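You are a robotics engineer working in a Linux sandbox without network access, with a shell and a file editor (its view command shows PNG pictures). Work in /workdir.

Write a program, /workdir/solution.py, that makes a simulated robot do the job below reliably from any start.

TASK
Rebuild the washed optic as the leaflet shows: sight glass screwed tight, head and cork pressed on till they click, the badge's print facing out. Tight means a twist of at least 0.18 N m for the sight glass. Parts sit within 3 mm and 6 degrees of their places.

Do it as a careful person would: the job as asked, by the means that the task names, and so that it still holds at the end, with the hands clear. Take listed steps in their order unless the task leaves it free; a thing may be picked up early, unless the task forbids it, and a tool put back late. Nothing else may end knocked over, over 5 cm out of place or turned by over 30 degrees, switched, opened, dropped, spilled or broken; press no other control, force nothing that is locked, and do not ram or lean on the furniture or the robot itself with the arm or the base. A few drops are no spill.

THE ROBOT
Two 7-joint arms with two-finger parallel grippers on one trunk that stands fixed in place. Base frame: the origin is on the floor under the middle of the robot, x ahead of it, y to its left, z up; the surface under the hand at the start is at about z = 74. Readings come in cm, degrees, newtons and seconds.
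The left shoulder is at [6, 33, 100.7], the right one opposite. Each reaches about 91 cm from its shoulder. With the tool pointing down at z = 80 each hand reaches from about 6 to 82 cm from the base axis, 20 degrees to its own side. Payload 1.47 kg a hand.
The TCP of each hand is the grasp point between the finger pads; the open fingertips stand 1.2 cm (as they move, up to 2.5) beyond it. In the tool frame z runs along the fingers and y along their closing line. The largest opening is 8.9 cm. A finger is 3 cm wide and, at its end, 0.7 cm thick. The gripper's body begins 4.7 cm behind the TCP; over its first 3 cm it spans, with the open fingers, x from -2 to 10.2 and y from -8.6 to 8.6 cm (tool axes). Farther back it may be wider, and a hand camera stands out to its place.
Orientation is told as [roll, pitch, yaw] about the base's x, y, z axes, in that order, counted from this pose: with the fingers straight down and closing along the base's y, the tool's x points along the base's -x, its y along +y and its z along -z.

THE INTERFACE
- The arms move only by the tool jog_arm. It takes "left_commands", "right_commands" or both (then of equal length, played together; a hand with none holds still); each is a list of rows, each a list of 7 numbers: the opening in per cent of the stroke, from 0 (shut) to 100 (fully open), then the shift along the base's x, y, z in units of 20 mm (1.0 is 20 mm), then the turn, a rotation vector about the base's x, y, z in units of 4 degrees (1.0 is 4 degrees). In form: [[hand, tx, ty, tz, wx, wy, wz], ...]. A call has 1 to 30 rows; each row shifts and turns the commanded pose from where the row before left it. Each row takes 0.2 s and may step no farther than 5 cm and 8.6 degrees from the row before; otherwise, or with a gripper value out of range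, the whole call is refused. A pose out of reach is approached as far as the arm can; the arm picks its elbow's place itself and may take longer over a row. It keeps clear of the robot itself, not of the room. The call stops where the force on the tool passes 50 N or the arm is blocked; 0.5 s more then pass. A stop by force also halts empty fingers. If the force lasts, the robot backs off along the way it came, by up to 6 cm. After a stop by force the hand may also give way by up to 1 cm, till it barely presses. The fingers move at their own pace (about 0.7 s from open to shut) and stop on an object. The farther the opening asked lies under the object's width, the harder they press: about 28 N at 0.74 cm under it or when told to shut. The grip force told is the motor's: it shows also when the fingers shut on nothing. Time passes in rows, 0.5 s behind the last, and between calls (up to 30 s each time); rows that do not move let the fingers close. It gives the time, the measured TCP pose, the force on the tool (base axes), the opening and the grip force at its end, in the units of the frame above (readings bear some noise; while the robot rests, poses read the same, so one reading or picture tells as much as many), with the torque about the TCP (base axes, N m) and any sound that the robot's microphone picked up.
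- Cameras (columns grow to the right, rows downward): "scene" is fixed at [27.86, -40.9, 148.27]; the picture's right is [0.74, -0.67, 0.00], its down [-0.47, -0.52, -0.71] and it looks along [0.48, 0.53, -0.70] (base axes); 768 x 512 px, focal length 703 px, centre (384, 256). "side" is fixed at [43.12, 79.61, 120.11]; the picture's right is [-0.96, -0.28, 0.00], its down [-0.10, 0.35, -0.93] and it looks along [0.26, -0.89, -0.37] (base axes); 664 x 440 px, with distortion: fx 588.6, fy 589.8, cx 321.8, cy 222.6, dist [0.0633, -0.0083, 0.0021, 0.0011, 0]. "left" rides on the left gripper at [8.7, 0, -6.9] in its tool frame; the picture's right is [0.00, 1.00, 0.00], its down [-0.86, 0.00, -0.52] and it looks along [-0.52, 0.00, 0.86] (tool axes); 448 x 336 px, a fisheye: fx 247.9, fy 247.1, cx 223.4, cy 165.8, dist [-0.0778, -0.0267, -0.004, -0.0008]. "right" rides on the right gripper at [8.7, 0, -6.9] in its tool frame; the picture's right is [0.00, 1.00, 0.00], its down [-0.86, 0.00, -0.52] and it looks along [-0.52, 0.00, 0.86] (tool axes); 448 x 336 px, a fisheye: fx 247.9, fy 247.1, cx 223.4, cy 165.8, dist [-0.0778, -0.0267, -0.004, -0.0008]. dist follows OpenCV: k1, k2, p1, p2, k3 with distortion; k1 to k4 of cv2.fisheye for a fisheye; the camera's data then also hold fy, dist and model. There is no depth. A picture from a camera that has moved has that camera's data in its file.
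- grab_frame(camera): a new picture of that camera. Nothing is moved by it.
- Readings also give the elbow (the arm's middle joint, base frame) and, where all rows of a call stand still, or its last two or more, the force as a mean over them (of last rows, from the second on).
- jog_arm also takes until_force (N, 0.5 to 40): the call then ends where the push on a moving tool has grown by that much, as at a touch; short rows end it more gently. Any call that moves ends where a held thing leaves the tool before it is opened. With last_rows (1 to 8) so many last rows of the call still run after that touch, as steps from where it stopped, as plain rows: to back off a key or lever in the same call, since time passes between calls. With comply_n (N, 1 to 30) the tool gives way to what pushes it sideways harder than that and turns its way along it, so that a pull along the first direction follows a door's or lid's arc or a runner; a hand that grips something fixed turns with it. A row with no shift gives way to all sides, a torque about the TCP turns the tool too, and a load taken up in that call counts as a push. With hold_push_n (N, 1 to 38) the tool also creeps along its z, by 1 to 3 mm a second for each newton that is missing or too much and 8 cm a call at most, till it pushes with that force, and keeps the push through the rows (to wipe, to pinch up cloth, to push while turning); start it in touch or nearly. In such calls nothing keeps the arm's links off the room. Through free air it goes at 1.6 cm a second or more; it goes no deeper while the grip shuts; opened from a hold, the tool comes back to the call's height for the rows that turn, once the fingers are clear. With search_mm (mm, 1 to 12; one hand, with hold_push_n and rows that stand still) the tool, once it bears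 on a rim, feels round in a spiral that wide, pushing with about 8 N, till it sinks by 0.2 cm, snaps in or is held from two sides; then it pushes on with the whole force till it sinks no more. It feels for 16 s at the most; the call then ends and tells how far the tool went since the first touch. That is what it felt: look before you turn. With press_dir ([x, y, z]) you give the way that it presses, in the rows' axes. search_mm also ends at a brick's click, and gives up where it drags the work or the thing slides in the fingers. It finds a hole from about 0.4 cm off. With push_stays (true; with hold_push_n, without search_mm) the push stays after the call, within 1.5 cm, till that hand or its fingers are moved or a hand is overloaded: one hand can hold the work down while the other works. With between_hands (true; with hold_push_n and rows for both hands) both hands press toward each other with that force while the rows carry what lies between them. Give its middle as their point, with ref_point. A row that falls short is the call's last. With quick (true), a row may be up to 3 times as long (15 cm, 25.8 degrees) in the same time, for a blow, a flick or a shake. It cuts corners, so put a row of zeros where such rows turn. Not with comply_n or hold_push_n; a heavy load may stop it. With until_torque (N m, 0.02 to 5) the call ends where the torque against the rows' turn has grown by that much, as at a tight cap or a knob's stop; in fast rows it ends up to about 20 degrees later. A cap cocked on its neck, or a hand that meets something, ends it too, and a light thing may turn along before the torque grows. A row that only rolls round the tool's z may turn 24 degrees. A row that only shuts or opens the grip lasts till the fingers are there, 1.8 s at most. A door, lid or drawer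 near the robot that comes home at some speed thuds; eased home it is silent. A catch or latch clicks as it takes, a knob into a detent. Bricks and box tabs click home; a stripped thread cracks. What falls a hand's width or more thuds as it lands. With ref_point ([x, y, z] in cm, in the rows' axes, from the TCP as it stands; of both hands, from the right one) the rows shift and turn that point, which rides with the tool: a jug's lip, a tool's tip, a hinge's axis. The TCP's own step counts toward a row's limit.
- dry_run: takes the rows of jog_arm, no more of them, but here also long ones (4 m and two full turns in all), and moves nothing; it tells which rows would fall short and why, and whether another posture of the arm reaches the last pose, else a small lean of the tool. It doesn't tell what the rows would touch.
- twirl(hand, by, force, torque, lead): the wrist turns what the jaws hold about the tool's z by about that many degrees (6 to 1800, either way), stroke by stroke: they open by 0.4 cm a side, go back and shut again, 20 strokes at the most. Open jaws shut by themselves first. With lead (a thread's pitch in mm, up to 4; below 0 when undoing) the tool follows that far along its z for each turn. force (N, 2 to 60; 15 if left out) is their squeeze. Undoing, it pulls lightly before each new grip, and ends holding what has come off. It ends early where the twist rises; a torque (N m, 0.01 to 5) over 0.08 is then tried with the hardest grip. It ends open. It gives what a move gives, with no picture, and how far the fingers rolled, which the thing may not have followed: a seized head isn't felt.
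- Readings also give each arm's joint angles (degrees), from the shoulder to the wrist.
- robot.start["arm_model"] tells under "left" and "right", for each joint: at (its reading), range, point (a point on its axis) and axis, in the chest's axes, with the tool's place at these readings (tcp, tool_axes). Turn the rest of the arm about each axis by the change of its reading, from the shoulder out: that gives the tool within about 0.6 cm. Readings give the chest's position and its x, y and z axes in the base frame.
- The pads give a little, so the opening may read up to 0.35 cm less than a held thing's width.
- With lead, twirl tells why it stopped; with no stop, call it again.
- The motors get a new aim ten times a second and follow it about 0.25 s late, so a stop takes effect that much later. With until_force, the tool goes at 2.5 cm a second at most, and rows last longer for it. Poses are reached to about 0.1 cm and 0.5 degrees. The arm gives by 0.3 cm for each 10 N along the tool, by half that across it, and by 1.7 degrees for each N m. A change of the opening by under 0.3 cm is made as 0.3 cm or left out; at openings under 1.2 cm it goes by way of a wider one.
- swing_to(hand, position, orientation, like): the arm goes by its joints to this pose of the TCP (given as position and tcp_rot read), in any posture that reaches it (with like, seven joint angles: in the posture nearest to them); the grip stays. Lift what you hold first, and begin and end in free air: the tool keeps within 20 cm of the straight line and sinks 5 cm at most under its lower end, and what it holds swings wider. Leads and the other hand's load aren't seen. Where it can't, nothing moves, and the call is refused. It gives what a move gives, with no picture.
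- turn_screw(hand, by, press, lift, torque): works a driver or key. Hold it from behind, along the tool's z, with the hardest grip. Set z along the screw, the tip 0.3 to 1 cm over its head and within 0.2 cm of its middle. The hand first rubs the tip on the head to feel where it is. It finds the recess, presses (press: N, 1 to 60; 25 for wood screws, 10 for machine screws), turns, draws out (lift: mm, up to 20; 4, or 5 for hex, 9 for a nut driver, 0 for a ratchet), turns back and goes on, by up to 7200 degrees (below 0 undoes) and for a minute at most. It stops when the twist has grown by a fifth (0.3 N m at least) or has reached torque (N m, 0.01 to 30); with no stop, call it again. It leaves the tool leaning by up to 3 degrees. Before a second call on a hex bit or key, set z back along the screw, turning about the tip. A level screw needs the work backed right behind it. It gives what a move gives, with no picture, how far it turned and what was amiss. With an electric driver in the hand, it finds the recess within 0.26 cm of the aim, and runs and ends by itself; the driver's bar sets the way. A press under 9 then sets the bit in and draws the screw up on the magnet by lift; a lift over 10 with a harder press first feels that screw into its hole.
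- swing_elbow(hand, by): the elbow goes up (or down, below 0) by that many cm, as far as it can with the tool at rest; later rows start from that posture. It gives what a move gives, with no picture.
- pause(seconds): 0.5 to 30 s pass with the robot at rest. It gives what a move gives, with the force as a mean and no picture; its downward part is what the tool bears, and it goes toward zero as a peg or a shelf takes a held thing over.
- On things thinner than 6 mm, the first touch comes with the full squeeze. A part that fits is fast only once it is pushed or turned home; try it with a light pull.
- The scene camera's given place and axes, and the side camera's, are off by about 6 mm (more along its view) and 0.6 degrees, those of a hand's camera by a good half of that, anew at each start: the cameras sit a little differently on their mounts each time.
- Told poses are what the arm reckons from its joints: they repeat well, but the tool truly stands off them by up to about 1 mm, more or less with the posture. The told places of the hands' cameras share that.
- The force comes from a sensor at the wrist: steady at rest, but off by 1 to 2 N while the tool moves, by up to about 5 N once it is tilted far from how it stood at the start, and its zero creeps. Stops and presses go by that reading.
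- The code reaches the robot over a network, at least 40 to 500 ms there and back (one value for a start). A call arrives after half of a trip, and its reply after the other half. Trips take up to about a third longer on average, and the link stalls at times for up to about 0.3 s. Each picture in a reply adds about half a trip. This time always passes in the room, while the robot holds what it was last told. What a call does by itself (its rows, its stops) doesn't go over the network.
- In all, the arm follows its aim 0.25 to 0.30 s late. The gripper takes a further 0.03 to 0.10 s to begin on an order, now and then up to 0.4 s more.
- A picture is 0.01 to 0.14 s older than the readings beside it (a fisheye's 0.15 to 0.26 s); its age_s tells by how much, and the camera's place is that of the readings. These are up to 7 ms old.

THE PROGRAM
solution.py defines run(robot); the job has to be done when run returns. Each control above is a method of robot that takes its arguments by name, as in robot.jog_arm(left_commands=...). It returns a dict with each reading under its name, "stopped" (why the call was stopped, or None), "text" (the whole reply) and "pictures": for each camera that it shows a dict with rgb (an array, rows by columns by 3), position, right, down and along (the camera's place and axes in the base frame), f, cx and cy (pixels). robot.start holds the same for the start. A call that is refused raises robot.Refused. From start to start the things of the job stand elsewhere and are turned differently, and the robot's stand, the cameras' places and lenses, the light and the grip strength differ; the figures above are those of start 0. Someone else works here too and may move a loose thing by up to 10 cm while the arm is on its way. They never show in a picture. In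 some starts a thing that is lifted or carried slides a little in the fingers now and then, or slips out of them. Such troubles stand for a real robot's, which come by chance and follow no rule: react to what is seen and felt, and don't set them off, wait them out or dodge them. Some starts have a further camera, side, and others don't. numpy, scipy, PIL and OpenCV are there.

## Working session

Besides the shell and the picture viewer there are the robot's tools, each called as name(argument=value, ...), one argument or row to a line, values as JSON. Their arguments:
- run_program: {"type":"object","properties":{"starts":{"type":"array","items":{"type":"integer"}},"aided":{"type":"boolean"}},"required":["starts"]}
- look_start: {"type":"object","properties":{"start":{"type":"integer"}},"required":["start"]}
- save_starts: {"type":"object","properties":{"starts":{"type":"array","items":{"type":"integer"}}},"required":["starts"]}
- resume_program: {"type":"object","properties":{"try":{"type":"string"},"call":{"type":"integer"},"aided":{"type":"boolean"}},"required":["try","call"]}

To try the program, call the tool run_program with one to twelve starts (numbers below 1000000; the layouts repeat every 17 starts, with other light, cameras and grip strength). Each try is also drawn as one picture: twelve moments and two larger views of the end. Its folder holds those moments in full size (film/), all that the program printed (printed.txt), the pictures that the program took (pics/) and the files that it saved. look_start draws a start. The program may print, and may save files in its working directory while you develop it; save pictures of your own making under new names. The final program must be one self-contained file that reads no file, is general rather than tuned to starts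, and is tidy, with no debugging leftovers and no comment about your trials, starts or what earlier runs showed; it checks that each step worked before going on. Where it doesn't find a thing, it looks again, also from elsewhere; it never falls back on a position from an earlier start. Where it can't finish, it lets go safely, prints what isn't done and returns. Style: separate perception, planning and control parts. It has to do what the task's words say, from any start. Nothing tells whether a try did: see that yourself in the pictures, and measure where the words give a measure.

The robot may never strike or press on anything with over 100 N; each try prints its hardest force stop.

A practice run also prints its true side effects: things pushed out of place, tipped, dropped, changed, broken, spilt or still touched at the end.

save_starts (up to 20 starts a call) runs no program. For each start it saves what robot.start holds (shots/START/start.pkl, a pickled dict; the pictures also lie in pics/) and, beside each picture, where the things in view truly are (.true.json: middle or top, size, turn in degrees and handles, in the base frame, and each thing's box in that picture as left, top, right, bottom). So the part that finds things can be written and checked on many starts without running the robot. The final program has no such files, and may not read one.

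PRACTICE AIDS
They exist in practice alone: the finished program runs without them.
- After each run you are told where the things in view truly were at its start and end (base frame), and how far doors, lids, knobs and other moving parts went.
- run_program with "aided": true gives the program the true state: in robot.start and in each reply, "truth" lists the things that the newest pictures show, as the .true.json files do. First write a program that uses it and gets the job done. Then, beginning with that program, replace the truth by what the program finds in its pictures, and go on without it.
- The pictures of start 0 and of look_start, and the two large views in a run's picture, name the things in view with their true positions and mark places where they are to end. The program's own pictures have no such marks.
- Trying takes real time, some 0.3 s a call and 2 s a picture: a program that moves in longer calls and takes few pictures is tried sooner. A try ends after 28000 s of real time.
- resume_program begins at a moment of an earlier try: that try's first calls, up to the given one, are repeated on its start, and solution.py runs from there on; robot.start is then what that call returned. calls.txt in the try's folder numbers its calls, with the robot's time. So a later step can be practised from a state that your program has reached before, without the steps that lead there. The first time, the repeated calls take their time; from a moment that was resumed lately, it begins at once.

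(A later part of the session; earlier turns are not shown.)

```bash
cd /workdir && cat src/c_world.py
```

```text
def locate(views, body, hiders=(), ground="bar", spread=(0.5, 0.5, 0.0, 0.0, 0.0, 0.0)):
    """Fit a body to the views by its shifts and turns that have a spread; give (likeness, body)."""
    free, middle = np.eye(6)[:, np.nonzero(spread)[0]], body.middle
    placed = lambda values: body.moved(*np.split(free @ values, 2), pivot=middle)
    values = refine(views, lambda values: (placed(values), None), spread @ free, hiders, ground)
    return likeness(views, placed(values), hiders, ground), placed(values)


def best_of(found, least):
    """The most likely body of these (likeness, body), if it is likely enough."""
    score, body = max(found, key=lambda pair: pair[0], default=(0.0, None))
    return body if score > least else None


BAR_LEVEL = 74.0
BAR_MIDDLE, BAR_HALF = (62.0, 0.0), (28.0, 40.0)  # the stretch of the bar that the arms can work on
SWEEP = (16.0, 28.0)
MOUNT_SPREAD = (0.35, 0.35, 0.35, 0.4, 0.4, 0.4)
CLUTTER_HEIGHT = 24.0  # taken for what no camera sees over


def bar_grid(cell, z):
    spans = (np.arange(middle - half - 4.0, middle + half + 4.0, cell)
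             for middle, half in zip(BAR_MIDDLE, BAR_HALF))
    return np.stack(np.meshgrid(*spans, [z], indexing="ij"), axis=-1)[:, :, 0]


def on_bar(place):
    return bool(np.all(np.abs(place[:2] - BAR_MIDDLE) < BAR_HALF))


def find_tasters(views, level):
    """The clear tasting glasses, known by the thin dark circles of their lips."""
    cell = 0.15
    points = bar_grid(cell, level + TASTER_HEIGHT)
    radii = np.hypot(*np.mgrid[-22:23, -22:23]) * cell

    def around(layer, radius):
        circle = np.float32(np.abs(radii - radius) < 0.13)
        return cv2.filter2D(layer, -1, circle / circle.sum())

    score, count = 0.0, 0.5
    for view in views:
        lines = view.sample(view.lines(), points)
        score += around(lines, TASTER_RADIUS) - np.maximum(around(lines, TASTER_RADIUS - 0.7),
                                                           around(lines, TASTER_RADIUS + 0.7))
        count += around(view.sample(1.0, points), TASTER_RADIUS)
    score /= count
    lips = points[(score == ndimage.maximum_filter(score, size=25)) & (score > 0.2)]
    return [Body((rod(TASTER_RADIUS, 0.0, TASTER_HEIGHT, "pane"),), at_height(lip, level)) for lip in lips]


def carve(views, level):
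    """The tops of whatever stands on the bar: a place is free above where the bar is seen past it."""
    tops = bar_grid(0.7, level + CLUTTER_HEIGHT).reshape(-1, 3)
    for view in views:
        bare = view.bare()
        for z in level + np.arange(CLUTTER_HEIGHT):
            higher = np.flatnonzero(tops[:, 2] > z)
            tops[higher[view.sample(bare, tops[higher] * [1, 1, 0] + z * UP) > 0.5], 2] = z
    return tops[tops[:, 2] > level]


class Scene:
    """What is known of the stand, the tray, the parts and all else on the bar."""

    def __init__(self):
        self.level = BAR_LEVEL
        self.stand = self.tray = None
        self.loose, self.last, self.fitted = {}, {}, []
        self.clutter = np.zeros((0, 3))
        self.first, self.first_views = {}, []  # the parts and the whole bar before the work began

    def seat(self, part):
        return Body(part.shape, self.stand.to_base(part.seat), self.stand.matrix)

    def nest(self, part):
        return Body(part.shape, self.tray.to_base(part.nest), self.tray.matrix)

    def at_seat(self, part):
        return part in self.loose and np.allclose(self.loose[part].position, self.seat(part).position)

    def fixtures(self):
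        return [body for body in (self.stand, self.tray) if body] + [self.seat(part) for part in self.fitted]

    def bodies(self, but=None):
        return self.fixtures() + [body for part, body in self.loose.items() if part is not but]

    def obstacles(self, but=None):
        """Points on the tops of all things but this part."""
        return np.vstack([self.clutter, *(body.skin() for body in self.bodies(but))])

    def top(self, but=None):
        """The height above which things can be carried across."""
        return max(self.level + 10.0, *(body.corners()[:, 2].max() for body in self.bodies(but)))

    def ground(self, place):
        """The paint that shows behind what rests at this place."""
        if place[2] < self.level + 0.25:
            return "bar"
        return "grey" if level_distance(place, self.stand.position) < 6.0 else "shaded board"

    def find_fixture(self, views, shape, near, least):
        """The stand or the tray, however it is turned, within an arm's sweep of this place, or None."""
        seek = lambda body, half: scan(views, body, half, self.fixtures(), tile=8.0)
        for yaw in sorted(range(-150, 181, 30), key=abs):
            rough = best_of(seek(Body(shape, at_height(near, self.level), turned(yaw * UP)), SWEEP), least)
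            if rough:
                turns = [pair for turn in (-30.0, -15.0, 0.0, 15.0, 30.0)
                         for pair in seek(rough.moved(turn=turn * UP), (4.0, 4.0))]
                return best_of(turns, least) or rough
        return None

    def centre_stand(self, views):
        """Place the stand and a camera's mount roughly: in views from all round, the mount's error cancels."""
        found = [best_of(scan([view], self.stand, (2.0, 2.0)), 0.0) or self.stand for view in views]
        self.stand = replace(self.stand, position=np.mean([body.position for body in found], axis=0))
        views[0].lens.mount[:3] += np.mean([(self.stand.position - body.position) @ view.told_axes
                                            for view, body in zip(views, found)], axis=0)

    def calibrate(self, views, spread):
        """Fit the mount of one camera together with the stand's x, y and yaw."""
        stand, mount = self.stand, views[0].lens.mount
        placed = lambda values: stand.moved(at_height(values, 0.0), values[2] * UP)
        values = refine(views, lambda values: (placed(values), mount + values[3:]),
                        [*np.maximum(spread, 0.001), *MOUNT_SPREAD], blurs=(3.0, 1.5, 0.0))
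        self.stand, views[0].lens.mount = placed(values), mount + values[3:]

    def seen_level(self, view):
        """The height of the bar, if the camera sits at its told height on the hand."""
        return self.level - (view.frame()[0] - view.told_place)[2]

    def set_level(self, level, view):
        """Take the height of the bar as felt: pictures cannot tell it from that of the camera."""
        rise = (level - self.level) * UP
        view.lens.mount[:3] += rise @ view.told_axes
        self.stand, self.tray, self.level = self.stand.moved(rise), self.tray.moved(rise), level

    def read_tray(self, views):
        """Fit the tray closely, see which way the badge's print faces in it, and tell whether it is the tray."""
        tray = replace(self.tray, shape=FULL_TRAY)
        tray = best_of(scan(views, tray, (2.0, 2.0), [self.stand]), 0.0) or tray
        score, tray = locate(views, tray, [self.stand], spread=(0.7, 0.7, 0.0, 0.0, 0.0, 4.0))
        self.tray = replace(tray, shape=TRAY)
        self.loose.update((part, self.nest(part)) for part in PARTS if part.nest)
        self.loose[BADGE] = max((self.nest(BADGE).moved(turn=yaw * UP) for yaw in (0.0, 180.0)),
                                key=lambda badge: likeness(views, badge, [self.tray], "shaded board"))
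        return score > 0.3

    def find_standing(self, views, parts):
        """Share out the places on the bar that look like these parts among them; give those found."""
        middle = at_height(BAR_MIDDLE, self.level)
        options = [[(score, body) for score, body in
                    scan(views, Body(part.shape, middle), BAR_HALF, self.fixtures(), tile=8.0)[:4]
                    if score > 0.45] + [(0.0, None)] for part in parts]
        apart = lambda choice: all(level_distance(a.position, b.position) > 2.0
                                   for (_, a), (_, b) in combinations(choice, 2) if a and b)
        best = max(filter(apart, product(*options)), key=lambda choice: sum(score for score, _ in choice))
        found = {part: body for part, (_, body) in zip(parts, best) if body}
        self.loose.update(found)
        return list(found)

    def map_clutter(self, views):
        """Note all that stands about, apart from the things whose shapes are known."""
        tops = carve(views, self.level)
        known = cKDTree(np.vstack([body.skin() for body in self.bodies()])[:, :2])
        tops = tops[known.query(tops[:, :2])[0] > 1.5]
        self.clutter = np.vstack([tops, *(taster.skin() for taster in find_tasters(views, self.level))])

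    def spot(self, views, part, last, reach):
        """The upright part as close views show it within reach of where it last was, or None."""
        hiders, ground = self.fixtures(), self.ground(last.position)
        others = [body.position for other, body in self.loose.items() if other is not part]
        for _, body in scan(views, last, (reach, reach), hiders, ground, tile=4.0)[:3]:
            if not on_bar(body.position) or any(level_distance(body.position, other) < 1.5 for other in others):
                continue
            if part is not SPRING:  # whose glinting wire has no steady edges
                _, body = locate(views, body, hiders, ground)
            elif level_distance(body.position, last.position) < 0.5:
                body = last
            if (likeness(views[-1:], body, hiders, ground) or likeness(views, body, hiders, ground)) > part.loose_like:
                return body
        return None

    def under(self, points):
        """The points of the tray's top, or else of the bar, under these."""
        low, high = TRAY[0].bounds
        own = self.tray.to_own(points)
        on_tray = np.all((own > low) & (own < high) | (UP > 0), axis=-1, keepdims=True)
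        return points * [1.0, 1.0, 0.0] + (self.level + TRAY_TOP * on_tray) * UP

    def changed_places(self, views, part):
        """Where the bar and the tray have changed since the first survey, unless another part accounts for it."""
        known = [self.stand, *map(self.seat, self.fitted)]
        known += [body for places in (self.first, self.loose) for other, body in places.items() if other is not part]
        places = self.under(bar_grid(0.4, 0.0))
        points, changes = places + 0.6 * UP, []
        for view in views:
            change = view.sample(view.change(self.first_views, self.level), points)
            changes.append(np.ma.masked_where(view.sample(view.past(known), points) < 0.99, change))
        change = np.ma.median(np.ma.stack(changes), axis=0).filled(0.0)
        peaks = (change == ndimage.maximum_filter(change, size=15)) & (change > 0.15)
        return list(places[peaks][np.argsort(-change[peaks])])

    def spot_fallen(self, views, part, place):
        """The ways in which close views show the part on its side near this place, as (likeness, body)."""
        fallen, hiders, views = part.fallen, self.bodies(but=part), [view.softened() for view in views]
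        place = self.under(place)
        ground = self.ground(place)
        fit = lambda body: locate(views, body, hiders, ground, fallen.spread)
        guesses = (fallen.body(place, way, fallen.rests[0]) for way in range(0, 360, 24))
        rough = sorted((pair for guess in guesses for pair in scan(views, guess, (2.5, 2.5), hiders, ground)[:1]),
                       key=lambda pair: -pair[0])
        body = best_of((fit(body) for _, body in rough[:3]), 0.0)
        found = [fit(fallen.body(at_height(body.middle, place[2]), bearing(body.axis) + turn, rest))
                 for turn in fallen.turns for rest in fallen.rests if body]
        return [(score, replace(body, matrix=toppled(bearing(body.axis), body.lean)))
                for score, body in found if score > fallen.like]

    def spot_dropped(self, views, part, place):
        """The ways in which close views show the part near this place, upright too, as (likeness, body)."""
        nested = part.nest and level_distance(place, self.nest(part).position) < 2.5
        upright = self.spot(views, part, self.first[part] if nested else Body(part.shape, self.under(place)), 2.5)
        found = self.spot_fallen(views, part, place) if part.fallen else []
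        if upright:
            soft = [view.softened() for view in views]
            found.append((likeness(soft, upright, self.fixtures(), self.ground(upright.position)), upright))
        return found

    def spot_ring(self, views, reach):
        """The ring, lying flat or askew on anything within reach of its last place, or None."""
        last = self.loose[RING].position
        best = lambda bodies, reach: sorted(
            (pair for body in bodies for pair in scan(views, body, (reach, reach), (), "shaded board")[:1]),
            key=lambda pair: -pair[0])[:3]
        levels = self.level + np.arange(0.0, RIM + 0.6, 0.75)
        flat = best_of(best((Body(RING.shape, at_height(last, level)) for level in levels), reach), 0.2)
        if flat is None:
            return None
        guesses = [flat] + [flat.moved(turn=20.0 * heading(way)) for way in range(0, 360, 45)]
        fits = [locate(views, body, self.fixtures(), self.ground(body.position), (0.5, 0.5, 0.5, 12.0, 12.0, 0.0))
                for _, body in best(guesses, 1.0)]
        ring, post = best_of(fits, RING.loose_like), self.nest(RING).position[2]
        if ring and ring.lean < 5.0 and abs(ring.position[2] - post) < 0.25:  # flat on its post
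            return Body(RING.shape, at_height(ring.position, post))
        return ring

    def ring_in_cup(self, views):
        return locate(views, self.seat(RING), [self.stand], "grey", (0.2, 0.2, 0.3, 10.0, 10.0, 0.0))[1]
```

```bash
cd /workdir && cat src/d_plan.py src/e_control.py
```

```text
# --------------------------------------------------------------------------
# Planning
# --------------------------------------------------------------------------

TIP = 2.44  # how far the fingertips stand beyond the TCP, unless the hand is wide open
ROLLS = range(15, 331, 15)  # of the wrist, from its stop
ELBOW_UP = (-20.0, -20.0, -15.0, 120.0, -10.0, 85.0, -150.0)  # from this posture the whole bar is in reach
STRAIGHT_ELBOW = 23.0  # bent back past this angle, the elbow locks


@dataclass(frozen=True)
class Pose:
    """A pose of the TCP: fingers down, turned by yaw, then leant by a level rotation vector."""
    position: np.ndarray
    yaw: float = 0.0
    tilt: np.ndarray = field(default_factory=lambda: np.zeros(3))

    @property
    def lean(self):
        return np.linalg.norm(self.tilt)

    @property
    def matrix(self):
        return turned(self.tilt) @ turned(self.yaw * UP) @ np.diag([-1.0, 1.0, -1.0])

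    def at(self, position):
        return replace(self, position=np.array(position, float))

    def raised(self, by):
        return self.at(self.position + by * UP)

    def to_base(self, points):
        return self.position + np.asarray(points) @ self.matrix.T

    def to_tool(self, points):
        return (np.asarray(points) - self.position) @ self.matrix

    def angle_to(self, other):
        return np.hypot(self.yaw - other.yaw, np.linalg.norm(self.tilt - other.tilt))

    def towards(self, other, share):
        mix = lambda a, b: a + share * (b - a)
        return Pose(mix(self.position, other.position), mix(self.yaw, other.yaw),
                    mix(self.tilt, other.tilt))


def leaning(direction, degrees):
    """The tilt that points the fingers this much towards a level direction."""
    return degrees * np.cross(heading(direction), UP)


def straight_steps(start, goal, step):
    """Equal steps of (shift, turn). A turn too small for the arm to make is left out."""
    angle = start.angle_to(goal)
    if angle < 0.6:
        goal = start.at(goal.position)
    count = int(max(1, np.ceil(np.linalg.norm(goal.position - start.position) / step),
                    np.ceil(angle / 7.0)))
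    poses = [start.towards(goal, k / count) for k in range(count + 1)]
    return [(b.position - a.position,
             Rotation.from_matrix(b.matrix @ a.matrix.T).as_rotvec(degrees=True))
            for a, b in zip(poses, poses[1:])]


class Reach:
    """What one arm reaches with its elbow up, worked out from the robot's arm model."""

    def __init__(self, start, side):
        model = start["arm_model"][side]
        points = np.array(model["point"])
        shoulder, elbow, wrist = points[1], points[3], points[5]
        hand = np.array(model["tcp"]) - wrist
        self.sign = 1.0 if side == "left" else -1.0
        self.shoulder = np.array(start["chest position"]) + shoulder @ np.array(start["chest axes"])
        self.length = np.linalg.norm(elbow - shoulder) + np.linalg.norm(wrist - elbow)
        self.hand_length = abs(hand @ model["axis"][6])
        self.hand_offset = np.sqrt(hand @ hand - self.hand_length ** 2)
        self.lamps_from, self.under_lamps = np.inf, np.inf

    def mind_lamps(self, stand):
        """Lamps hang low behind the stand: there the TCP stays down, or the wrist leans back."""
        self.lamps_from, self.under_lamps = stand.position[0] + 3.0, stand.position[2] + 15.0

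    def spare(self, pose):
        """How much farther the arm could stretch at this pose."""
        axis = pose.matrix[:, 2]
        span = pose.position - self.hand_length * axis - self.shoulder
        across = np.linalg.norm(np.cross(span, axis))
        return self.length - np.hypot(span @ axis, across - self.hand_offset)

    def allows(self, pose, spare=1.2):
        wrist = pose.to_base([0.0, 0.0, -self.hand_length])
        return self.spare(pose) >= spare and (pose.position[2] <= self.under_lamps or wrist[0] < self.lamps_from)

    def outward(self, position):
        return bearing(position - self.shoulder)

    def roll(self, position, yaw):
        """How far the wrist is rolled from its stop at this yaw."""
        return (self.sign * (yaw - self.outward(position)) + 3.0) % 360.0 - 3.0

    def yaw(self, position, roll):
        return self.outward(position) + self.sign * roll

    def unwound(self, position, yaw):
        """This yaw, counted within the one full turn that the wrist can make here."""
        return self.yaw(position, self.roll(position, yaw))

    def upright(self, position):
        """The pose with the fingers down and as little yaw as the wrist allows."""
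        return Pose(np.array(position, float), self.sign * max(0.0, self.sign * self.yaw(position, ROLLS[0])))

    def within_reach(self, pose, spare=1.2):
        """This pose, leant outwards as much as it takes to get there."""
        for lean in range(0, 60, 2):
            leant = replace(pose, tilt=pose.tilt + leaning(self.outward(pose.position), lean))
            if self.allows(leant, spare):
                return leant
        raise OutOfReach(f"{np.round(pose.position, 1)} is out of reach")

    def parking(self):
        return Pose(self.shoulder + [20.0, 20.0 * self.sign, 7.0], 65.0 * self.sign)

    def ready(self):
        return Pose(self.shoulder + [32.0, -13.0 * self.sign, 2.0])

    def lookouts(self, turn):
        """Poses from which the hand's camera takes in this side of the bar."""
        poses = [self.upright(self.shoulder + [ahead, self.sign * across, 0.0])
                 for ahead, across in ((39.0, -8.0), (42.0, -25.0), (42.0, -43.0))]
        return [replace(pose, yaw=pose.yaw + self.sign * turn) for pose in poses]

    def climb(self, pose, height):
        """The corners of the way straight up (or down) from a pose to this height."""
        if abs(height - pose.position[2]) < 0.3:
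            return []
        end = self.within_reach(pose.at(at_height(pose.position, height)))
        if pose.position[2] + 1.0 < self.under_lamps < height and end.angle_to(pose) > 0:
            return [end.at(at_height(end.position, self.under_lamps)), end]
        return [end]

    def route(self, start, goal, height):
        """The corners of a way from start to goal that crosses over at this height."""
        if level_distance(start.position, goal.position) < 0.5 and start.angle_to(goal) < 3.0:
            return []
        return self.climb(start, height) + self.climb(goal, height)[::-1]


def columns(tops, near, floor):
    """Points up the things whose tops these are, within a hand's size of a place."""
    tops = tops[np.linalg.norm(tops[:, :2] - near[:2], axis=1) < 20.0]
    points = np.vstack([tops - drop * UP for drop in np.arange(0.0, CLUTTER_HEIGHT, 1.5)])
    return points[points[:, 2] > floor]


def room_for(pose, opening, points):
    return Body((*gripper(opening), CAMERA), pose.position, pose.matrix).distance(points)


def clearest(poses, opening, tops):
    """Of these poses, listed by preference, the one that leaves the hand most room."""
    points = columns(tops, poses[0].position, poses[0].position[2] - 5.0)
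    merits = [min(room_for(pose, opening, points), 3.0) - 0.03 * rank - 0.06 * pose.lean
              for rank, pose in enumerate(poses)]
    return poses[int(np.argmax(merits))]


def viewpoint(reach, point, turn, opening, tops):
    """A pose with the TCP at this point, or as far above it as the hand needs, and the camera turned round it."""
    points = columns(tops, point, point[2] - 5.0)
    for rise in range(12):
        pose = reach.upright(point + rise * UP)
        pose = reach.within_reach(replace(pose, yaw=pose.yaw + reach.sign * turn))
        if room_for(pose, opening, points) > 1.5:
            break
    return pose


def grasps(reach, part, body):
    """The poses in which the fingers can take an upright part. They lean only about their closing line."""
    place = body.position + part.hold * UP
    yaws = [reach.upright(place).yaw] + [reach.yaw(place, roll) for roll in ROLLS]
    if part is BADGE:
        yaws = [reach.unwound(place, body.yaw)]
    poses = []
    for yaw in yaws:
        way = yaw if heading(yaw) @ heading(reach.outward(place)) > 0 else yaw + 180.0
        leant = (Pose(place - 2.0 * np.sin(np.radians(lean)) * heading(way), yaw, leaning(way, lean))
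                 for lean in range(0, 42, 2))
        poses += [pose for pose in leant if reach.allows(pose.raised(3.0), spare=1.0)][:1]
    return poses


def fallen_grasps(reach, part, body):
    """The poses that take a fallen part from above: first with the camera towards its top, then its foot."""
    way, poses = bearing(body.axis), []
    for turn, along in product((180.0, 0.0), part.fallen.holds):
        tips = body.to_base([part.fallen.depth, 0.0, along])
        roll = np.clip(reach.roll(tips, way + turn), ROLLS[0] - 5.0, ROLLS[-1] + 5.0)
        pose = Pose(tips + TIP * UP, reach.yaw(tips, roll), leaning(way, 90.0 - body.lean))
        pose = reach.within_reach(pose.raised(3.0), spare=1.0)
        poses.append(pose.at(tips - TIP * pose.matrix[:, 2]))
    return poses


def ring_grasps(reach, ring):
    """The poses that take the ring across its outside, square to its plane and with the pads level."""
    middle = ring.to_base([0.0, 0.0, 0.25])
    if ring.lean < 5.0:
        poses = [reach.upright(middle)] + [Pose(middle, reach.yaw(middle, roll)) for roll in ROLLS]
    else:
        rolls = sorted(reach.roll(middle, bearing(ring.axis) + turn) for turn in (0.0, 180.0))
        poses = [Pose(middle, reach.yaw(middle, np.clip(roll, ROLLS[0], ROLLS[-1])), tilt_of(ring.axis))
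                 for roll in rolls if ROLLS[0] - 8.0 < roll < ROLLS[-1] + 8.0]
    poses = [reach.within_reach(pose.raised(RING.hold), spare=0.7) for pose in poses]
    return [pose.at(middle - (RING.hold - 0.25) * pose.matrix[:, 2]) for pose in poses]


def free_place(reaches, tops, level):
    """The place on the bar with most room around it that these arms reach with the fingers down."""
    places = [np.array([x, y, level]) for x in (42.0, 45.0, 48.0) for y in np.arange(-16.0, 17.0, 4.0)]
    places = [place for place in places if all(reach.allows(Pose(place + 12.0 * UP)) for reach in reaches)]
    room = cKDTree(tops[:, :2]).query(np.array(places)[:, :2])[0]
    return places[int(np.argmax(np.minimum(room, 12.0) + 0.02 * np.array(places)[:, 0]))]


def hold_of(grasp, body):
    """How the hand stands to the foot of a part that it grips; the pads centre it between them."""
    offset, across = grasp.position - body.position, grasp.matrix[:, 1]
    return grasp.at(offset - (offset @ across) * across)


def righted_hold(part, grasp, body):
    """How the hand will stand to the foot of a fallen part once that is upright; None if the grasp is unfit."""
    camera, _, fingers = grasp.matrix.T @ body.matrix
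    tcp, tips = body.to_own(grasp.to_base([0.0 * UP, TIP * UP]))
    if camera[2] < 0.0 or fingers[2] > 0.04 or abs(fingers[1]) > 0.05 or tips[2] < part.fallen.holds[0] - 0.3:
        return None
    return Pose(tcp * [1.0, 0.0, 1.0], 180.0, leaning(0.0, np.degrees(np.arccos(-fingers[2]))))


def choose_grasp(reach, part, body, opening, tops, missed):
    """The grasp with most room; if possible one unlike those that missed, and one that can right a fallen part."""
    if body.lies:
        points = columns(tops, body.middle, body.middle[2] - 0.1)
        poses = [pose for pose in fallen_grasps(reach, part, body) if room_for(pose, opening, points) > 0.0]
    else:
        poses = grasps(reach, part, body)
    if not poses:
        raise Trouble(f"the hand cannot get at the {part.name}")
    alike = lambda a, b: level_distance(a.position, b.position) < 0.35 and a.angle_to(b) < 25.0
    poses = [pose for pose in poses if not any(alike(pose, other) for other in missed)] or poses
    poses = [pose for pose in poses if body.lies and righted_hold(part, pose, body)] or poses
    return clearest(poses, opening, tops)


def tipped(hold, most):
    """This hold, with the part tipped about its foot until the hand leans no more than this."""
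    less = hold.tilt * min(0.0, most / max(hold.lean, 1.0) - 1.0)
    return Pose(turned(less) @ hold.position, hold.yaw, hold.tilt + less)


def carrying(hold, foot, yaw):
    """The pose, at this yaw, in which a part held so has its foot at this place."""
    turn = turned((yaw - hold.yaw) * UP)
    return Pose(foot + turn @ hold.position, yaw, turn @ hold.tilt)


class Aim:
    """Where about its expected place an opening lies, learnt from the places where a part was blocked.

    Spread and play are told along the pads, where a part's place in the hand is less sure, and across them.
    In a mouth that is a funnel of this slope, a part sinks the deeper the nearer it is to the middle.
    """
    SPREAD, CELL, SCATTER = np.array([0.09, 0.06]), 0.02, 0.04

    def __init__(self, yaw, play, funnel):
        self.turn, self.play, self.funnel = turned(yaw * UP)[:, :2], np.array(play), funnel
        span = np.arange(-0.7, 0.7, self.CELL)
        self.offsets = np.stack(np.meshgrid(span, span, indexing="ij"), axis=-1)
        self.odds = (1.0 + np.sum((self.offsets / self.SPREAD) ** 2, axis=-1) / 4.0) ** -3
        self.drift, self.depths = np.zeros(2), []

    def best(self):
        odds = self.odds
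        if self.depths:
            odds = odds * (1.0 + np.var(self.depths, axis=0) / self.SCATTER ** 2) ** -len(self.depths)
        odds = ndimage.gaussian_filter(odds, np.hypot(0.6 * self.play, self.SCATTER) / self.CELL, mode="constant")
        return self.turn @ (self.offsets.reshape(-1, 2)[np.argmax(odds)] - self.drift)

    def blocked(self, aimed, landed):
        self.drift += 0.3 * ((landed - aimed) @ self.turn - self.drift)
        miss = np.abs(self.offsets - landed @ self.turn)
        self.odds *= 1.0 - 0.95 / (1.0 + (miss / self.play).max(axis=-1) ** 6)
        self.depths.append(self.funnel * np.linalg.norm(miss, axis=-1).clip(max=0.3) - landed[2])

# --------------------------------------------------------------------------
# Control
# --------------------------------------------------------------------------

class Arm:
    """One arm with its gripper. Every move starts from the measured pose."""

    def __init__(self, robot, side):
        self.robot, self.side = robot, side
        self.reach = Reach(robot.start, side)
        self.lens = None
        self.opening = STROKE
        self.read(robot.start)

    def read(self, reply):
        value = lambda name: np.array(reply[f"{self.side}_{name}"], float)
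        matrix = Rotation.from_euler("xyz", value("tcp_rot"), degrees=True).as_matrix()
        tilt = tilt_of(matrix[:, 2])
        position = value("position")
        yaw = self.reach.unwound(position, bearing((turned(-tilt) @ matrix)[:, 0]))
        self.pose = Pose(position, yaw, tilt)
        self.force, self.joints = value("force"), value("joint angles")
        self.width, self.grip_force = float(value("width")), float(value("grasp_force"))
        self.stopped = reply["stopped"]
        self.clicked = any(line.startswith("heard") and ("snap" in line or "click" in line)
                           for line in reply["text"].splitlines())
        return reply

    @property
    def position(self):
        return self.pose.position

    def holds(self, part):
        return abs(self.width - part.width) < 0.35 and self.grip_force > 1.0

    def look(self):
        picture = self.robot.grab_frame(camera=self.side)["pictures"][self.side]
        self.lens = self.lens or Lens(picture)
        return View(picture, self.lens, self.pose, self.width)

    def jog(self, steps, **options):
        """Run steps of (shift, turn) in one call."""
        hand = 100.0 * min(self.opening, STROKE) / STROKE
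        rows = [[hand, *map(float, np.divide(shift, 2.0)), *map(float, np.divide(turn, 4.0))]
                for shift, turn in steps]
        return self.read(self.robot.jog_arm(**{f"{self.side}_commands": rows}, **options))

    def shift(self, vector, step=1.0, **options):
        """Go straight by this vector, in rows of at most this length."""
        count = int(np.clip(np.ceil(np.linalg.norm(vector) / step), 1, 30))
        return self.jog([(np.divide(vector, count), np.zeros(3))] * count, **options)

    def feel(self, vector, step=0.15, force=2.5):
        """Go by this vector until the tool meets something; tell whether it did."""
        calls = int(np.ceil(np.linalg.norm(vector) / step / 30))
        for _ in range(calls):
            self.shift(np.divide(vector, calls), step, until_force=force)
            if self.stopped:
                return True
        return False

    def approach(self, goal, step=3.0, tolerance=0.25):
        """Go straight towards this pose through free air; tell whether the arm got there."""
        for _ in range(4):
            steps = straight_steps(self.pose, goal, step)
            for first in range(0, len(steps), 30):
                self.jog(steps[first:first + 30])
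                if self.stopped and "left the tool" in self.stopped:
                    raise Mishap("a part has left the fingers")
                if self.stopped:
                    raise Trouble(f"the {self.side} arm was stopped: {self.stopped}")
            miss, angle = np.linalg.norm(self.position - goal.position), self.pose.angle_to(goal)
            if miss < tolerance and angle < 1.0:
                break
            if miss > 1.0 and self.joints[3] < STRAIGHT_ELBOW:
                self.swing(self.pose, like=[*self.joints[:3], STRAIGHT_ELBOW + 30.0, *self.joints[4:]])
        return miss < 0.8 and angle < 4.0

    def move(self, goal, step=3.0, tolerance=0.25):
        if not self.approach(goal, step, tolerance):
            raise Trouble(f"the {self.side} arm falls short of {np.round(goal.position, 1)}")

    def rise(self, by):
        """Go straight up by this much, or as far as there is room."""
        heights = [z for z in np.arange(by, 0.5, -0.5) if self.reach.allows(self.pose.raised(z), spare=0.4)]
        if heights:
            self.shift(heights[0] * UP)

    def press(self, hardest):
        """Push down until something clicks, and ease off again; tell whether it clicked.

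        The arm gives aslant under the load, so the push is steered to keep the side force at zero.
        """
        tilt, free = self.pose.tilt, self.force
        slant = -0.18 * heading(self.reach.outward(self.position))

        def push(by):
            side = at_height(self.force - free, 0.0)
            slant[:] += 0.02 * np.sign(by) * side
            self.jog([((by * (slant - UP) + 0.025 * side) / 4, (tilt - self.pose.tilt) / 4)] * 4)
            return self.force[2] - free[2]

        for _ in range(20):
            load = push(0.4)
            clicked = self.clicked
            if clicked or self.stopped or load > hardest:
                break
        for _ in range(8):
            if load > 2.0:
                load = push(-min(0.6, 0.06 * load))
        return clicked

    def search(self, width):
        """Feel round in a spiral this wide until the held thing sinks into an opening."""
        self.jog([(np.zeros(3), np.zeros(3))] * 3, hold_push_n=5.0, search_mm=10.0 * width)

    def grip(self, opening):
        self.opening = opening
        self.jog([(np.zeros(3), np.zeros(3))])
        return self.width

    def twirl(self, degrees, torque, lead):
        """Screw in what is between the jaws; tell whether it came up to the torque."""
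        self.read(self.robot.twirl(hand=self.side, by=degrees, force=20.0, torque=torque, lead=lead))
        self.opening = self.width
        return "torque asked for" in (self.stopped or "")

    def swing(self, goal, like):
        """Go to this pose by the joints, in the posture nearest to these angles."""
        angles = Rotation.from_matrix(goal.matrix @ Pose(UP).matrix).as_euler("xyz", degrees=True)
        self.read(self.robot.swing_to(hand=self.side, position=goal.position.tolist(),
                                      orientation=angles.tolist(), like=list(map(float, like))))

    def travel(self, goal, height):
        """Go up to this height, across, and down to the goal."""
        for pose in self.reach.route(self.pose, goal, height):
            self.move(pose, tolerance=0.6)
        self.move(goal)
```

```bash
cd /workdir && cat src/f_job.py
```

```text
# --------------------------------------------------------------------------
# The job
# --------------------------------------------------------------------------

ATTEMPTS = 10
SURVEY_TURNS = (0.0, 45.0)
HOVER = 7.0           # above a grasp, where the part is measured
TIGHT = 0.28          # N m: above the 0.18 asked for
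THREAD_PITCH = 1.5    # mm
HARDEST_PUSH = 38.0


class Job:
    """The builder arm fits every part; the other arm helps to look and to bring what is out of its reach."""

    def __init__(self, robot):
        self.arms = [Arm(robot, side) for side in ("left", "right")]
        self.builder = self.arms[0]
        self.at_work = None
        self.scene = Scene()
        self.last_views, self.missed = [], []
        self.held = self.hold = None

    # Getting about

    def call(self, arm):
        """Bring this arm to the bar, after parking the other."""
        if arm is not self.at_work:
            self.park()
            arm.move(arm.reach.ready())
            self.at_work = arm
        return arm

    def park(self):
        if self.at_work:
            self.leave_bar()
            self.at_work.move(self.at_work.reach.parking())
            self.at_work = None

    def leave_bar(self):
        arm = self.at_work
        if self.scene.tray and arm.position[2] < arm.reach.ready().position[2] - 3.0:
            self.travel(arm.reach.ready())
        arm.move(arm.reach.ready())

    def travel(self, goal):
        """Take the hand at work over all things to the goal, and make sure that its load is still there."""
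        below = self.hold.position[2] if self.held else TIP
        self.at_work.travel(goal, self.scene.top(but=self.held) + below + 2.0)
        self.check_hold()

    def check_hold(self):
        if self.held and not self.at_work.holds(self.held):
            raise Mishap(f"the {self.held.name} is not in the fingers")

    def look_about(self, point, turns):
        arm, views = self.at_work, []
        for turn in turns:
            self.travel(viewpoint(arm.reach, point, turn, arm.opening, self.scene.obstacles()))
            views.append(arm.look())
        return views

    def survey(self, turn):
        """Pictures of the whole bar from both hands, the builder's last."""
        views = []
        for arm in sorted(self.arms, key=lambda arm: arm is self.builder):
            self.call(arm)
            self.leave_bar()
            arm.opening = STROKE
            for pose in arm.reach.lookouts(turn):
                arm.approach(pose)
                views.append(arm.look())
        return views

    # Learning the scene

    def prepare(self):
        scene = self.scene
        for arm in reversed(self.arms):
            arm.swing(arm.reach.parking(), like=ELBOW_UP)
        far = []
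        for turn in SURVEY_TURNS:
            far += self.survey(turn)
            scene.stand = scene.stand or scene.find_fixture(far, STAND, BAR_MIDDLE, 0.5)
            scene.tray = scene.stand and scene.find_fixture(far, FULL_TRAY, scene.stand.position, 0.38)
            if scene.tray:
                break
        else:
            raise Trouble("the stand or the tray is not to be seen")
        for arm in self.arms:
            arm.reach.mind_lamps(scene.stand)
        self.builder = max(self.arms, key=lambda arm: min(
            arm.reach.spare(Pose(body.position + 12.0 * UP)) for body in (scene.stand, scene.tray)))
        self.call(self.builder)
        of_stand = self.measure_stand(far)
        of_tray = self.look_about(scene.tray.to_base([2.5, -2.5, 14.0]), (0.0, 90.0, 180.0))
        if not scene.read_tray(of_tray):
            raise Trouble("the tray does not look as it should")
        scene.find_standing(far, (GLASS, HEAD, CORK))
        scene.map_clutter(far + of_stand + of_tray)
        scene.first, scene.first_views = dict(scene.loose), far

    def measure_stand(self, far):
        """Measure the stand and the cameras' mounts by pictures from all round and a touch on its rim."""
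        scene, arm = self.scene, self.builder
        for _ in range(3):
            close = self.look_about(scene.stand.position + 15.0 * UP, (0.0, 90.0, 180.0, 270.0))
            views = close + [view for view in far if view.lens is arm.lens]
            scene.centre_stand(close)
            scene.calibrate(views, (2.0, 2.0, 5.0))
            if min(likeness([view], scene.stand) for view in close) > 0.6:
                break
        else:
            raise Trouble("the stand does not look as it should")
        arm.opening = 3.6
        rim = scene.seen_level(close[0]) + RIM
        self.travel(arm.reach.upright(at_height(scene.stand.position, rim + TIP + 2.0)))
        if not arm.feel(-4.0 * UP):
            raise Trouble("the stand's rim is not felt")
        scene.set_level(arm.position[2] - TIP - RIM, close[0])
        arm.shift(3.0 * UP)
        arm.opening = STROKE
        scene.calibrate([view for view in far if view.lens is not arm.lens], (0.0, 0.0, 0.0))
        return close

    def arm_for(self, place):
        """The builder if it reaches this place with the fingers down, else the arm that reaches best."""
        if self.builder.reach.allows(Pose(place), spare=1.0):
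            return self.builder
        return max(self.arms, key=lambda arm: arm.reach.spare(Pose(place)))

    def trace(self, part, views, last):
        """Look closely for a part where the bar has changed near its last place; tell whether it is found."""
        scene, found = self.scene, []
        places = [place for place in scene.changed_places(views, part) if level_distance(place, last) < 20.0][:3]
        if all(level_distance(last, place) > 2.0 for place in places):
            places.append(last)
        for place in places:
            point = at_height(place, scene.level + 13.0)
            self.call(self.arm_for(point)).opening = STROKE
            with suppress(OutOfReach):
                found += scene.spot_dropped(self.look_about(point, (90.0, 0.0)), part, place)
        if found:
            scene.loose[part] = best_of(found, 0.0)
        return bool(found)

    def seek(self, part):
        """Look all over the bar for a part whose place is not known."""
        scene = self.scene
        wanted = [other for other in (GLASS, HEAD, CORK) if other not in scene.fitted and other is not part]
        for turn in SURVEY_TURNS:
            views = self.survey(turn)
            if (not turn and part in scene.last and self.trace(part, views, scene.last[part])
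                    or part in scene.find_standing(views + self.last_views, wanted + [part])):
                return
        raise Trouble(f"the {part.name} is not to be seen")

    # Taking and putting down

    def fetch(self, part):
        """End with the part upright in the builder's hand; if it is held unfitly, put it down and take it anew."""
        scene = self.scene
        if part not in scene.loose:
            self.seek(part)
        if part is RING:
            return self.take_ring()
        for _ in range(5):
            body = scene.loose[part]
            nested = part.nest and not body.lies
            self.take(self.builder if nested else self.arm_for(body.position + (part.hold + 5.0) * UP), part)
            if self.at_work is self.builder and not scene.loose[part].lies and (part.nest or not self.hold.lean):
                return
            self.put_down()
        raise Mishap(f"the {part.name} cannot be held fitly")

    def note(self, part, body, within):
        """Note where a part was seen; to be measured well, it had to be about where it was."""
        last = self.scene.loose.pop(part)
        self.scene.last[part] = last.middle
        if body is None:
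            raise Mishap(f"the {part.name} is not where it was")
        self.scene.loose[part] = body
        if level_distance(body.middle, last.middle) > within:
            raise Mishap(f"the {part.name} has been moved")

    def measure(self, part):
        """Look at a part from two sides, or from three if it has fallen over."""
        scene, last = self.scene, self.scene.loose[part]
        if last.lies:
            views = self.look_about(at_height(last.middle, scene.level + 13.0), (180.0, 90.0, 0.0))
            return self.note(part, best_of(scene.spot_fallen(views, part, last.middle), 0.0), within=2.0)
        height = min(last.position[2] + part.hold + HOVER, self.at_work.reach.under_lamps)
        views = self.last_views = self.look_about(at_height(last.position, height), (90.0, 0.0))
        self.note(part, scene.spot(views, part, last, 2.0) or scene.spot(views[-1:], part, last, 12.0), within=1.0)

    def close_on(self, part, grasp):
        """Go down to this grasp and shut the fingers; tell whether they hold the part."""
        arm, lies = self.at_work, self.scene.loose[part].lies
        opening = arm.opening
        self.travel(arm.reach.within_reach(grasp.raised(5.0), spare=0.7))
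        arm.move(grasp.raised(4.0), step=0.25, tolerance=0.12)
        if arm.feel(grasp.raised(0.6 * lies).position - arm.position, step=0.5, force=4.0):
            return False
        if lies and arm.feel(grasp.position - arm.position, step=0.1):
            arm.shift(0.1 * UP)
        arm.grip(part.squeeze)
        if arm.holds(part):
            return True
        arm.grip(opening)
        return False

    def take(self, arm, part):
        """Measure a part from close by, grip it and lift it. A fallen one is carried upright if the grasp allows."""
        scene = self.scene
        self.call(arm).opening = part.gap
        if not scene.at_seat(part):
            self.measure(part)
        body = scene.loose[part]
        arm.opening = part.width + 1.0 if body.lies else part.gap
        grasp = choose_grasp(arm.reach, part, body, arm.opening, scene.obstacles(but=part), self.missed)
        if not self.close_on(part, grasp):
            self.missed.append(grasp)
            raise Mishap(f"the fingers have missed the {part.name}")
        grasp = grasp.at(arm.position)
        self.held, self.hold = part, hold_of(grasp, body)
        if arm.feel(1.0 * UP, step=0.3, force=10.0) and arm.holds(part):
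            raise Mishap(f"the {part.name} does not come up")
        arm.rise(4.0)
        self.check_hold()
        righted = body.lies and (arm is self.builder or not part.nest) and righted_hold(part, grasp, body)
        if righted:
            self.hold, scene.loose[part] = righted, Body(part.shape, scene.under(body.middle))

    def take_ring(self):
        """Measure how the ring lies, and take it by its outside with the very ends of the fingers."""
        scene, arm = self.scene, self.call(self.builder)
        arm.opening = STROKE
        last = scene.loose[RING].position
        views = self.look_about(at_height(last, scene.level + 14.0), (0.0, 90.0, 180.0))
        ring = scene.spot_ring(views, 3.0) or scene.spot_ring(views, 10.0)
        self.note(RING, ring, within=4.0)
        grasp = clearest(ring_grasps(arm.reach, ring), RING.gap, scene.obstacles(but=RING))
        back = -grasp.matrix[:, 2]
        arm.opening = RING.gap
        above = arm.reach.within_reach(grasp.at(grasp.position + 4.0 * back), spare=0.7)
        self.travel(above)
        arm.move(grasp.at(grasp.position + 1.0 * back), step=0.5, tolerance=0.12)
        if arm.feel(grasp.position - arm.position):
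            arm.shift(0.12 * back)
        self.held, self.hold = RING, Pose(RING.hold * UP)
        for _ in range(3):
            arm.grip(RING.squeeze + 1.0)
            arm.opening = RING.squeeze
            arm.shift(0.3 * back, step=0.1)
            if arm.width < POST_RADIUS + 1.0:
                break
            arm.grip(RING.gap)  # the fingers have caught the post under it
        self.check_hold()
        arm.shift(1.0 * back, step=0.15)
        arm.move(above, step=1.0)
        self.check_hold()

    def put_down(self):
        """Set the held part on a free place that the builder reaches. Tipped a little, it rights itself."""
        scene, arm, part = self.scene, self.at_work, self.held
        body = scene.loose[part]
        place = free_place((arm.reach, self.builder.reach), scene.obstacles(but=part), scene.level)
        place = place + (body.position[2] - scene.under(body.middle)[2] if body.lies else 0.0) * UP
        turn = 90.0 if body.lies else 180.0 if self.hold.lean > 45.0 else 0.0
        yaw = arm.reach.upright(place).yaw + arm.reach.sign * turn
        self.travel(carrying(tipped(self.hold, 70.0), place + 2.0 * UP, yaw))
        arm.feel(-3.0 * UP)
        scene.loose[part] = Body(body.shape, place, turned((yaw - self.hold.yaw) * UP) @ body.matrix)
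        self.let_go()

    def let_go(self):
        if self.held:
            self.at_work.grip(self.held.gap)
            self.held = None
        self.at_work.rise(4.0)

    # Fitting

    def over_seat(self, above):
        """Carry the held part to where its foot is this far above the mouth of its seat; give that pose."""
        reach, seat = self.builder.reach, self.scene.seat(self.held)
        foot = at_height(seat.position, self.scene.level + self.held.mouth + above)
        yaw = seat.yaw if self.held is BADGE else reach.upright(foot).yaw
        pose = carrying(self.hold, foot, reach.unwound(foot, yaw + 180.0 * (self.hold.lean > 45.0)))
        self.travel(pose.raised(0.5))
        self.builder.shift(pose.position - self.builder.position, step=0.12)
        return pose

    def sunk(self):
        """How far the held part's foot is below the mouth of its seat."""
        return self.scene.level + self.held.mouth + self.hold.position[2] - self.builder.position[2]

    def thread_in(self, play, depth, taps, funnel=0.0):
        """Lower the held part by this depth into an opening with so much play; tap about until it goes in."""
        arm, pose = self.builder, self.over_seat(1.2)
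        aim, foot = Aim(pose.yaw, play, funnel), pose.position - self.hold.position[2] * UP
        for _ in range(taps):
            offset = aim.best()
            arm.shift(at_height(pose.position + offset - arm.position, -0.4), step=0.1)
            arm.feel((self.sunk() - depth - 0.4) * UP, step=0.12, force=2.0)
            self.check_hold()
            if self.sunk() > 0.55 * depth:
                return True
            aim.blocked(offset, arm.pose.to_base(pose.to_tool(foot)) - foot)
            self.hold = self.hold.raised(max(0.0, -self.sunk()))  # it may have slid down in the fingers
            arm.shift((0.8 + self.sunk()) * UP)
        return False

    def work_in(self, depth):
        """Let the held part bear on the mouth of its seat, and feel round until it has sunk by this depth."""
        for _ in range(3):
            self.over_seat(0.8)
            self.builder.feel(-2.4 * UP)
            if self.sunk() < depth:
                self.builder.search(0.4)
            self.check_hold()
            if self.sunk() > depth:
                return True
        return False

    def start_thread(self):
        """Stand the glass on its thread. A second grip at right angles centres it, and is too wide if it is cocked."""
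        arm, yaw = self.builder, self.over_seat(1.2).yaw
        middle = at_height(self.scene.stand.position, self.scene.level + GLASS.mouth + GLASS.hold)
        for turn in (90.0, 0.0, 90.0, 0.0):
            arm.feel(-2.0 * UP)
            self.check_hold()
            arm.grip(GLASS.gap)
            arm.move(Pose(middle, yaw + arm.reach.sign * turn), tolerance=0.12)
            if arm.grip(GLASS.squeeze) < GLASS.width + 0.12:
                return True
            arm.shift(1.2 * UP, step=0.3)
            arm.shift(middle + 1.2 * UP - arm.position, step=0.1)
        return False

    def touch_top(self, part, opening):
        """Feel down onto a part on the stand with the fingers this far apart; give how proud it stands."""
        arm, top = self.builder, self.scene.seat(part).corners()[:, 2].max()
        arm.move(arm.reach.upright(at_height(self.scene.stand.position, top + TIP + 1.8)))
        arm.grip(opening)
        arm.feel(-2.6 * UP)
        return arm.position[2] - fingertip(opening) - top

    def press_home(self, part, straddle):
        """Press a held part till it clicks; if it slides in the fingers, go on with their ends on its top."""
        clicked = self.builder.press(HARDEST_PUSH)
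        self.let_go()
        for _ in range(3):
            if clicked and self.touch_top(HEAD, 0.0) < 0.15:
                self.builder.shift(2.0 * UP)
                return
            self.builder.shift(1.0 * UP)
            self.touch_top(part, straddle)
            self.builder.press(HARDEST_PUSH)
            clicked = True
        raise Trouble(f"the {part.name} does not click home")

    def fit_ring(self):
        """The fingers come to rest on the cup's rim; the ring springs round and drops into the recess."""
        self.over_seat(1.0)
        self.builder.feel(-2.0 * UP)
        self.builder.grip(RING.gap - 0.4)
        self.held = None
        self.builder.shift(4.0 * UP)

    def flatten_ring(self):
        """Measure how the ring lies in the cup, and pat down a side that has caught on the rim."""
        arm, above = self.builder, self.scene.stand.position + (RIM + TIP + 3.5) * UP
        for _ in range(4):
            arm.opening = STROKE
            ring = self.scene.ring_in_cup(self.look_about(above, (0.0,)))
            if ring.lean < 5.0:
                return
            arm.opening = 3.0
            roll = arm.reach.roll(above, bearing(ring.axis) + 90.0) % 180.0
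            arm.move(Pose(above - 2.0 * UP, arm.reach.yaw(above, max(roll, ROLLS[0]))))
            arm.feel(-2.0 * UP, force=6.0)
            arm.shift(3.0 * UP)
        raise Trouble("the sealing ring does not lie flat")

    def fit_spindle(self):
        if not self.thread_in(play=(0.1, 0.1), depth=3.2, taps=30, funnel=0.8):
            raise Trouble("the spindle does not go into its hole")
        self.let_go()

    def fit_spring(self):
        if not self.thread_in(play=(0.1, 0.1), depth=3.9, taps=30):
            raise Trouble("the spring does not go over the spindle")
        self.let_go()

    def fit_glass(self):
        arm = self.builder
        if not (self.start_thread() and any(arm.twirl(1400.0, TIGHT, THREAD_PITCH) for _ in range(3))):
            arm.grip(GLASS.squeeze)
            if arm.feel(2.0 * UP, force=10.0):
                self.let_go()
                raise Trouble("the sight glass does not get tight")
            self.put_down()
            raise Mishap("the sight glass has not taken the thread")
        self.let_go()
        if self.touch_top(GLASS, 2.9) > 0.25:
            raise Trouble("the sight glass does not screw home")
        arm.shift(2.0 * UP)

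    def fit_head(self):
        self.over_seat(1.2)
        self.builder.feel(-2.2 * UP)
        self.check_hold()
        self.press_home(HEAD, straddle=0.0)

    def fit_cork(self):
        if not (self.thread_in(play=(0.04, 0.04), depth=0.85, taps=10, funnel=1.1) or self.work_in(0.9)):
            raise Trouble("the cork does not go over the stem")
        self.press_home(CORK, straddle=1.4)

    def fit_badge(self):
        if not (self.thread_in(play=(0.045, 0.09), depth=1.2, taps=3) or self.work_in(0.7)):
            raise Trouble("the badge does not go into its slot")
        self.builder.feel(-0.8 * UP, force=5.0)
        self.let_go()

    def seen_seated(self, part):
        """Look at the part's seat, from other sides too if need be."""
        scene, arm = self.scene, self.call(self.builder)
        seat = scene.seat(part)
        height = max(scene.top(), seat.corners()[:, 2].max()) + TIP + 2.0
        arm.opening = STROKE
        for turn in (0.0, 35.0, 70.0):
            views = self.look_about(at_height(scene.stand.position, height), (turn,))
            if likeness(views, seat, scene.fixtures(), "grey") > part.seated_like:
                return True
        return False

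    def after_mishap(self, part):
        """Open the hand. A part that has slipped out is sought in its seat, and then all over the bar."""
        scene, arm = self.scene, self.at_work
        if not self.held:
            return arm.rise(4.0)
        below = scene.under(arm.position)
        self.let_go()
        if level_distance(below, scene.loose[part].position) > 3.0:
            scene.loose[part] = Body(part.shape, below)
        if level_distance(below, scene.seat(part).position) < 3.0 and self.seen_seated(part):
            scene.loose[part] = scene.seat(part)
        else:
            self.trace(part, self.survey(0.0), scene.loose[part].middle)

    def fit(self, part, step):
        """One step of the leaflet, begun again if the part is moved or slips."""
        scene = self.scene
        for _ in range(ATTEMPTS):
            try:
                self.fetch(part)
                step()
                done = self.seen_seated(part)
                scene.loose[part] = Body(part.shape, at_height(scene.seat(part).position, scene.level))
            except Mishap as mishap:
                print(f"Once more: {mishap}.")
                self.after_mishap(part)
                done = part.nest and scene.at_seat(part)  # the parts from the tray only have to lie there
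            if done:
                del scene.loose[part]
                return scene.fitted.append(part)
        raise Trouble(f"the {part.name} could not be fitted")

    def build(self):
        self.prepare()
        self.fit(RING, self.fit_ring)
        self.flatten_ring()
        self.fit(SPINDLE, self.fit_spindle)
        self.fit(SPRING, self.fit_spring)
        self.fit(GLASS, self.fit_glass)
        self.fit(HEAD, self.fit_head)
        self.fit(CORK, self.fit_cork)
        self.fit(BADGE, self.fit_badge)

    def withdraw(self):
        """Set down what is still in the hand, and get clear."""
        try:
            if self.held:
                self.at_work.rise(4.0)
                self.put_down()
        except Mishap:
            self.let_go()
        self.park()


def run(robot):
    job = Job(robot)
    try:
        job.build()
        print("The optic is rebuilt.")
    except (Trouble, robot.Refused) as trouble:
        missing = ", ".join(part.name for part in PARTS if part not in job.scene.fitted)
        print(f"Stopped: {trouble}. Not fitted: {missing}.")
    try:
        job.withdraw()
    except (Trouble, robot.Refused) as trouble:
        print(f"The hand is not clear: {trouble}.")
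```

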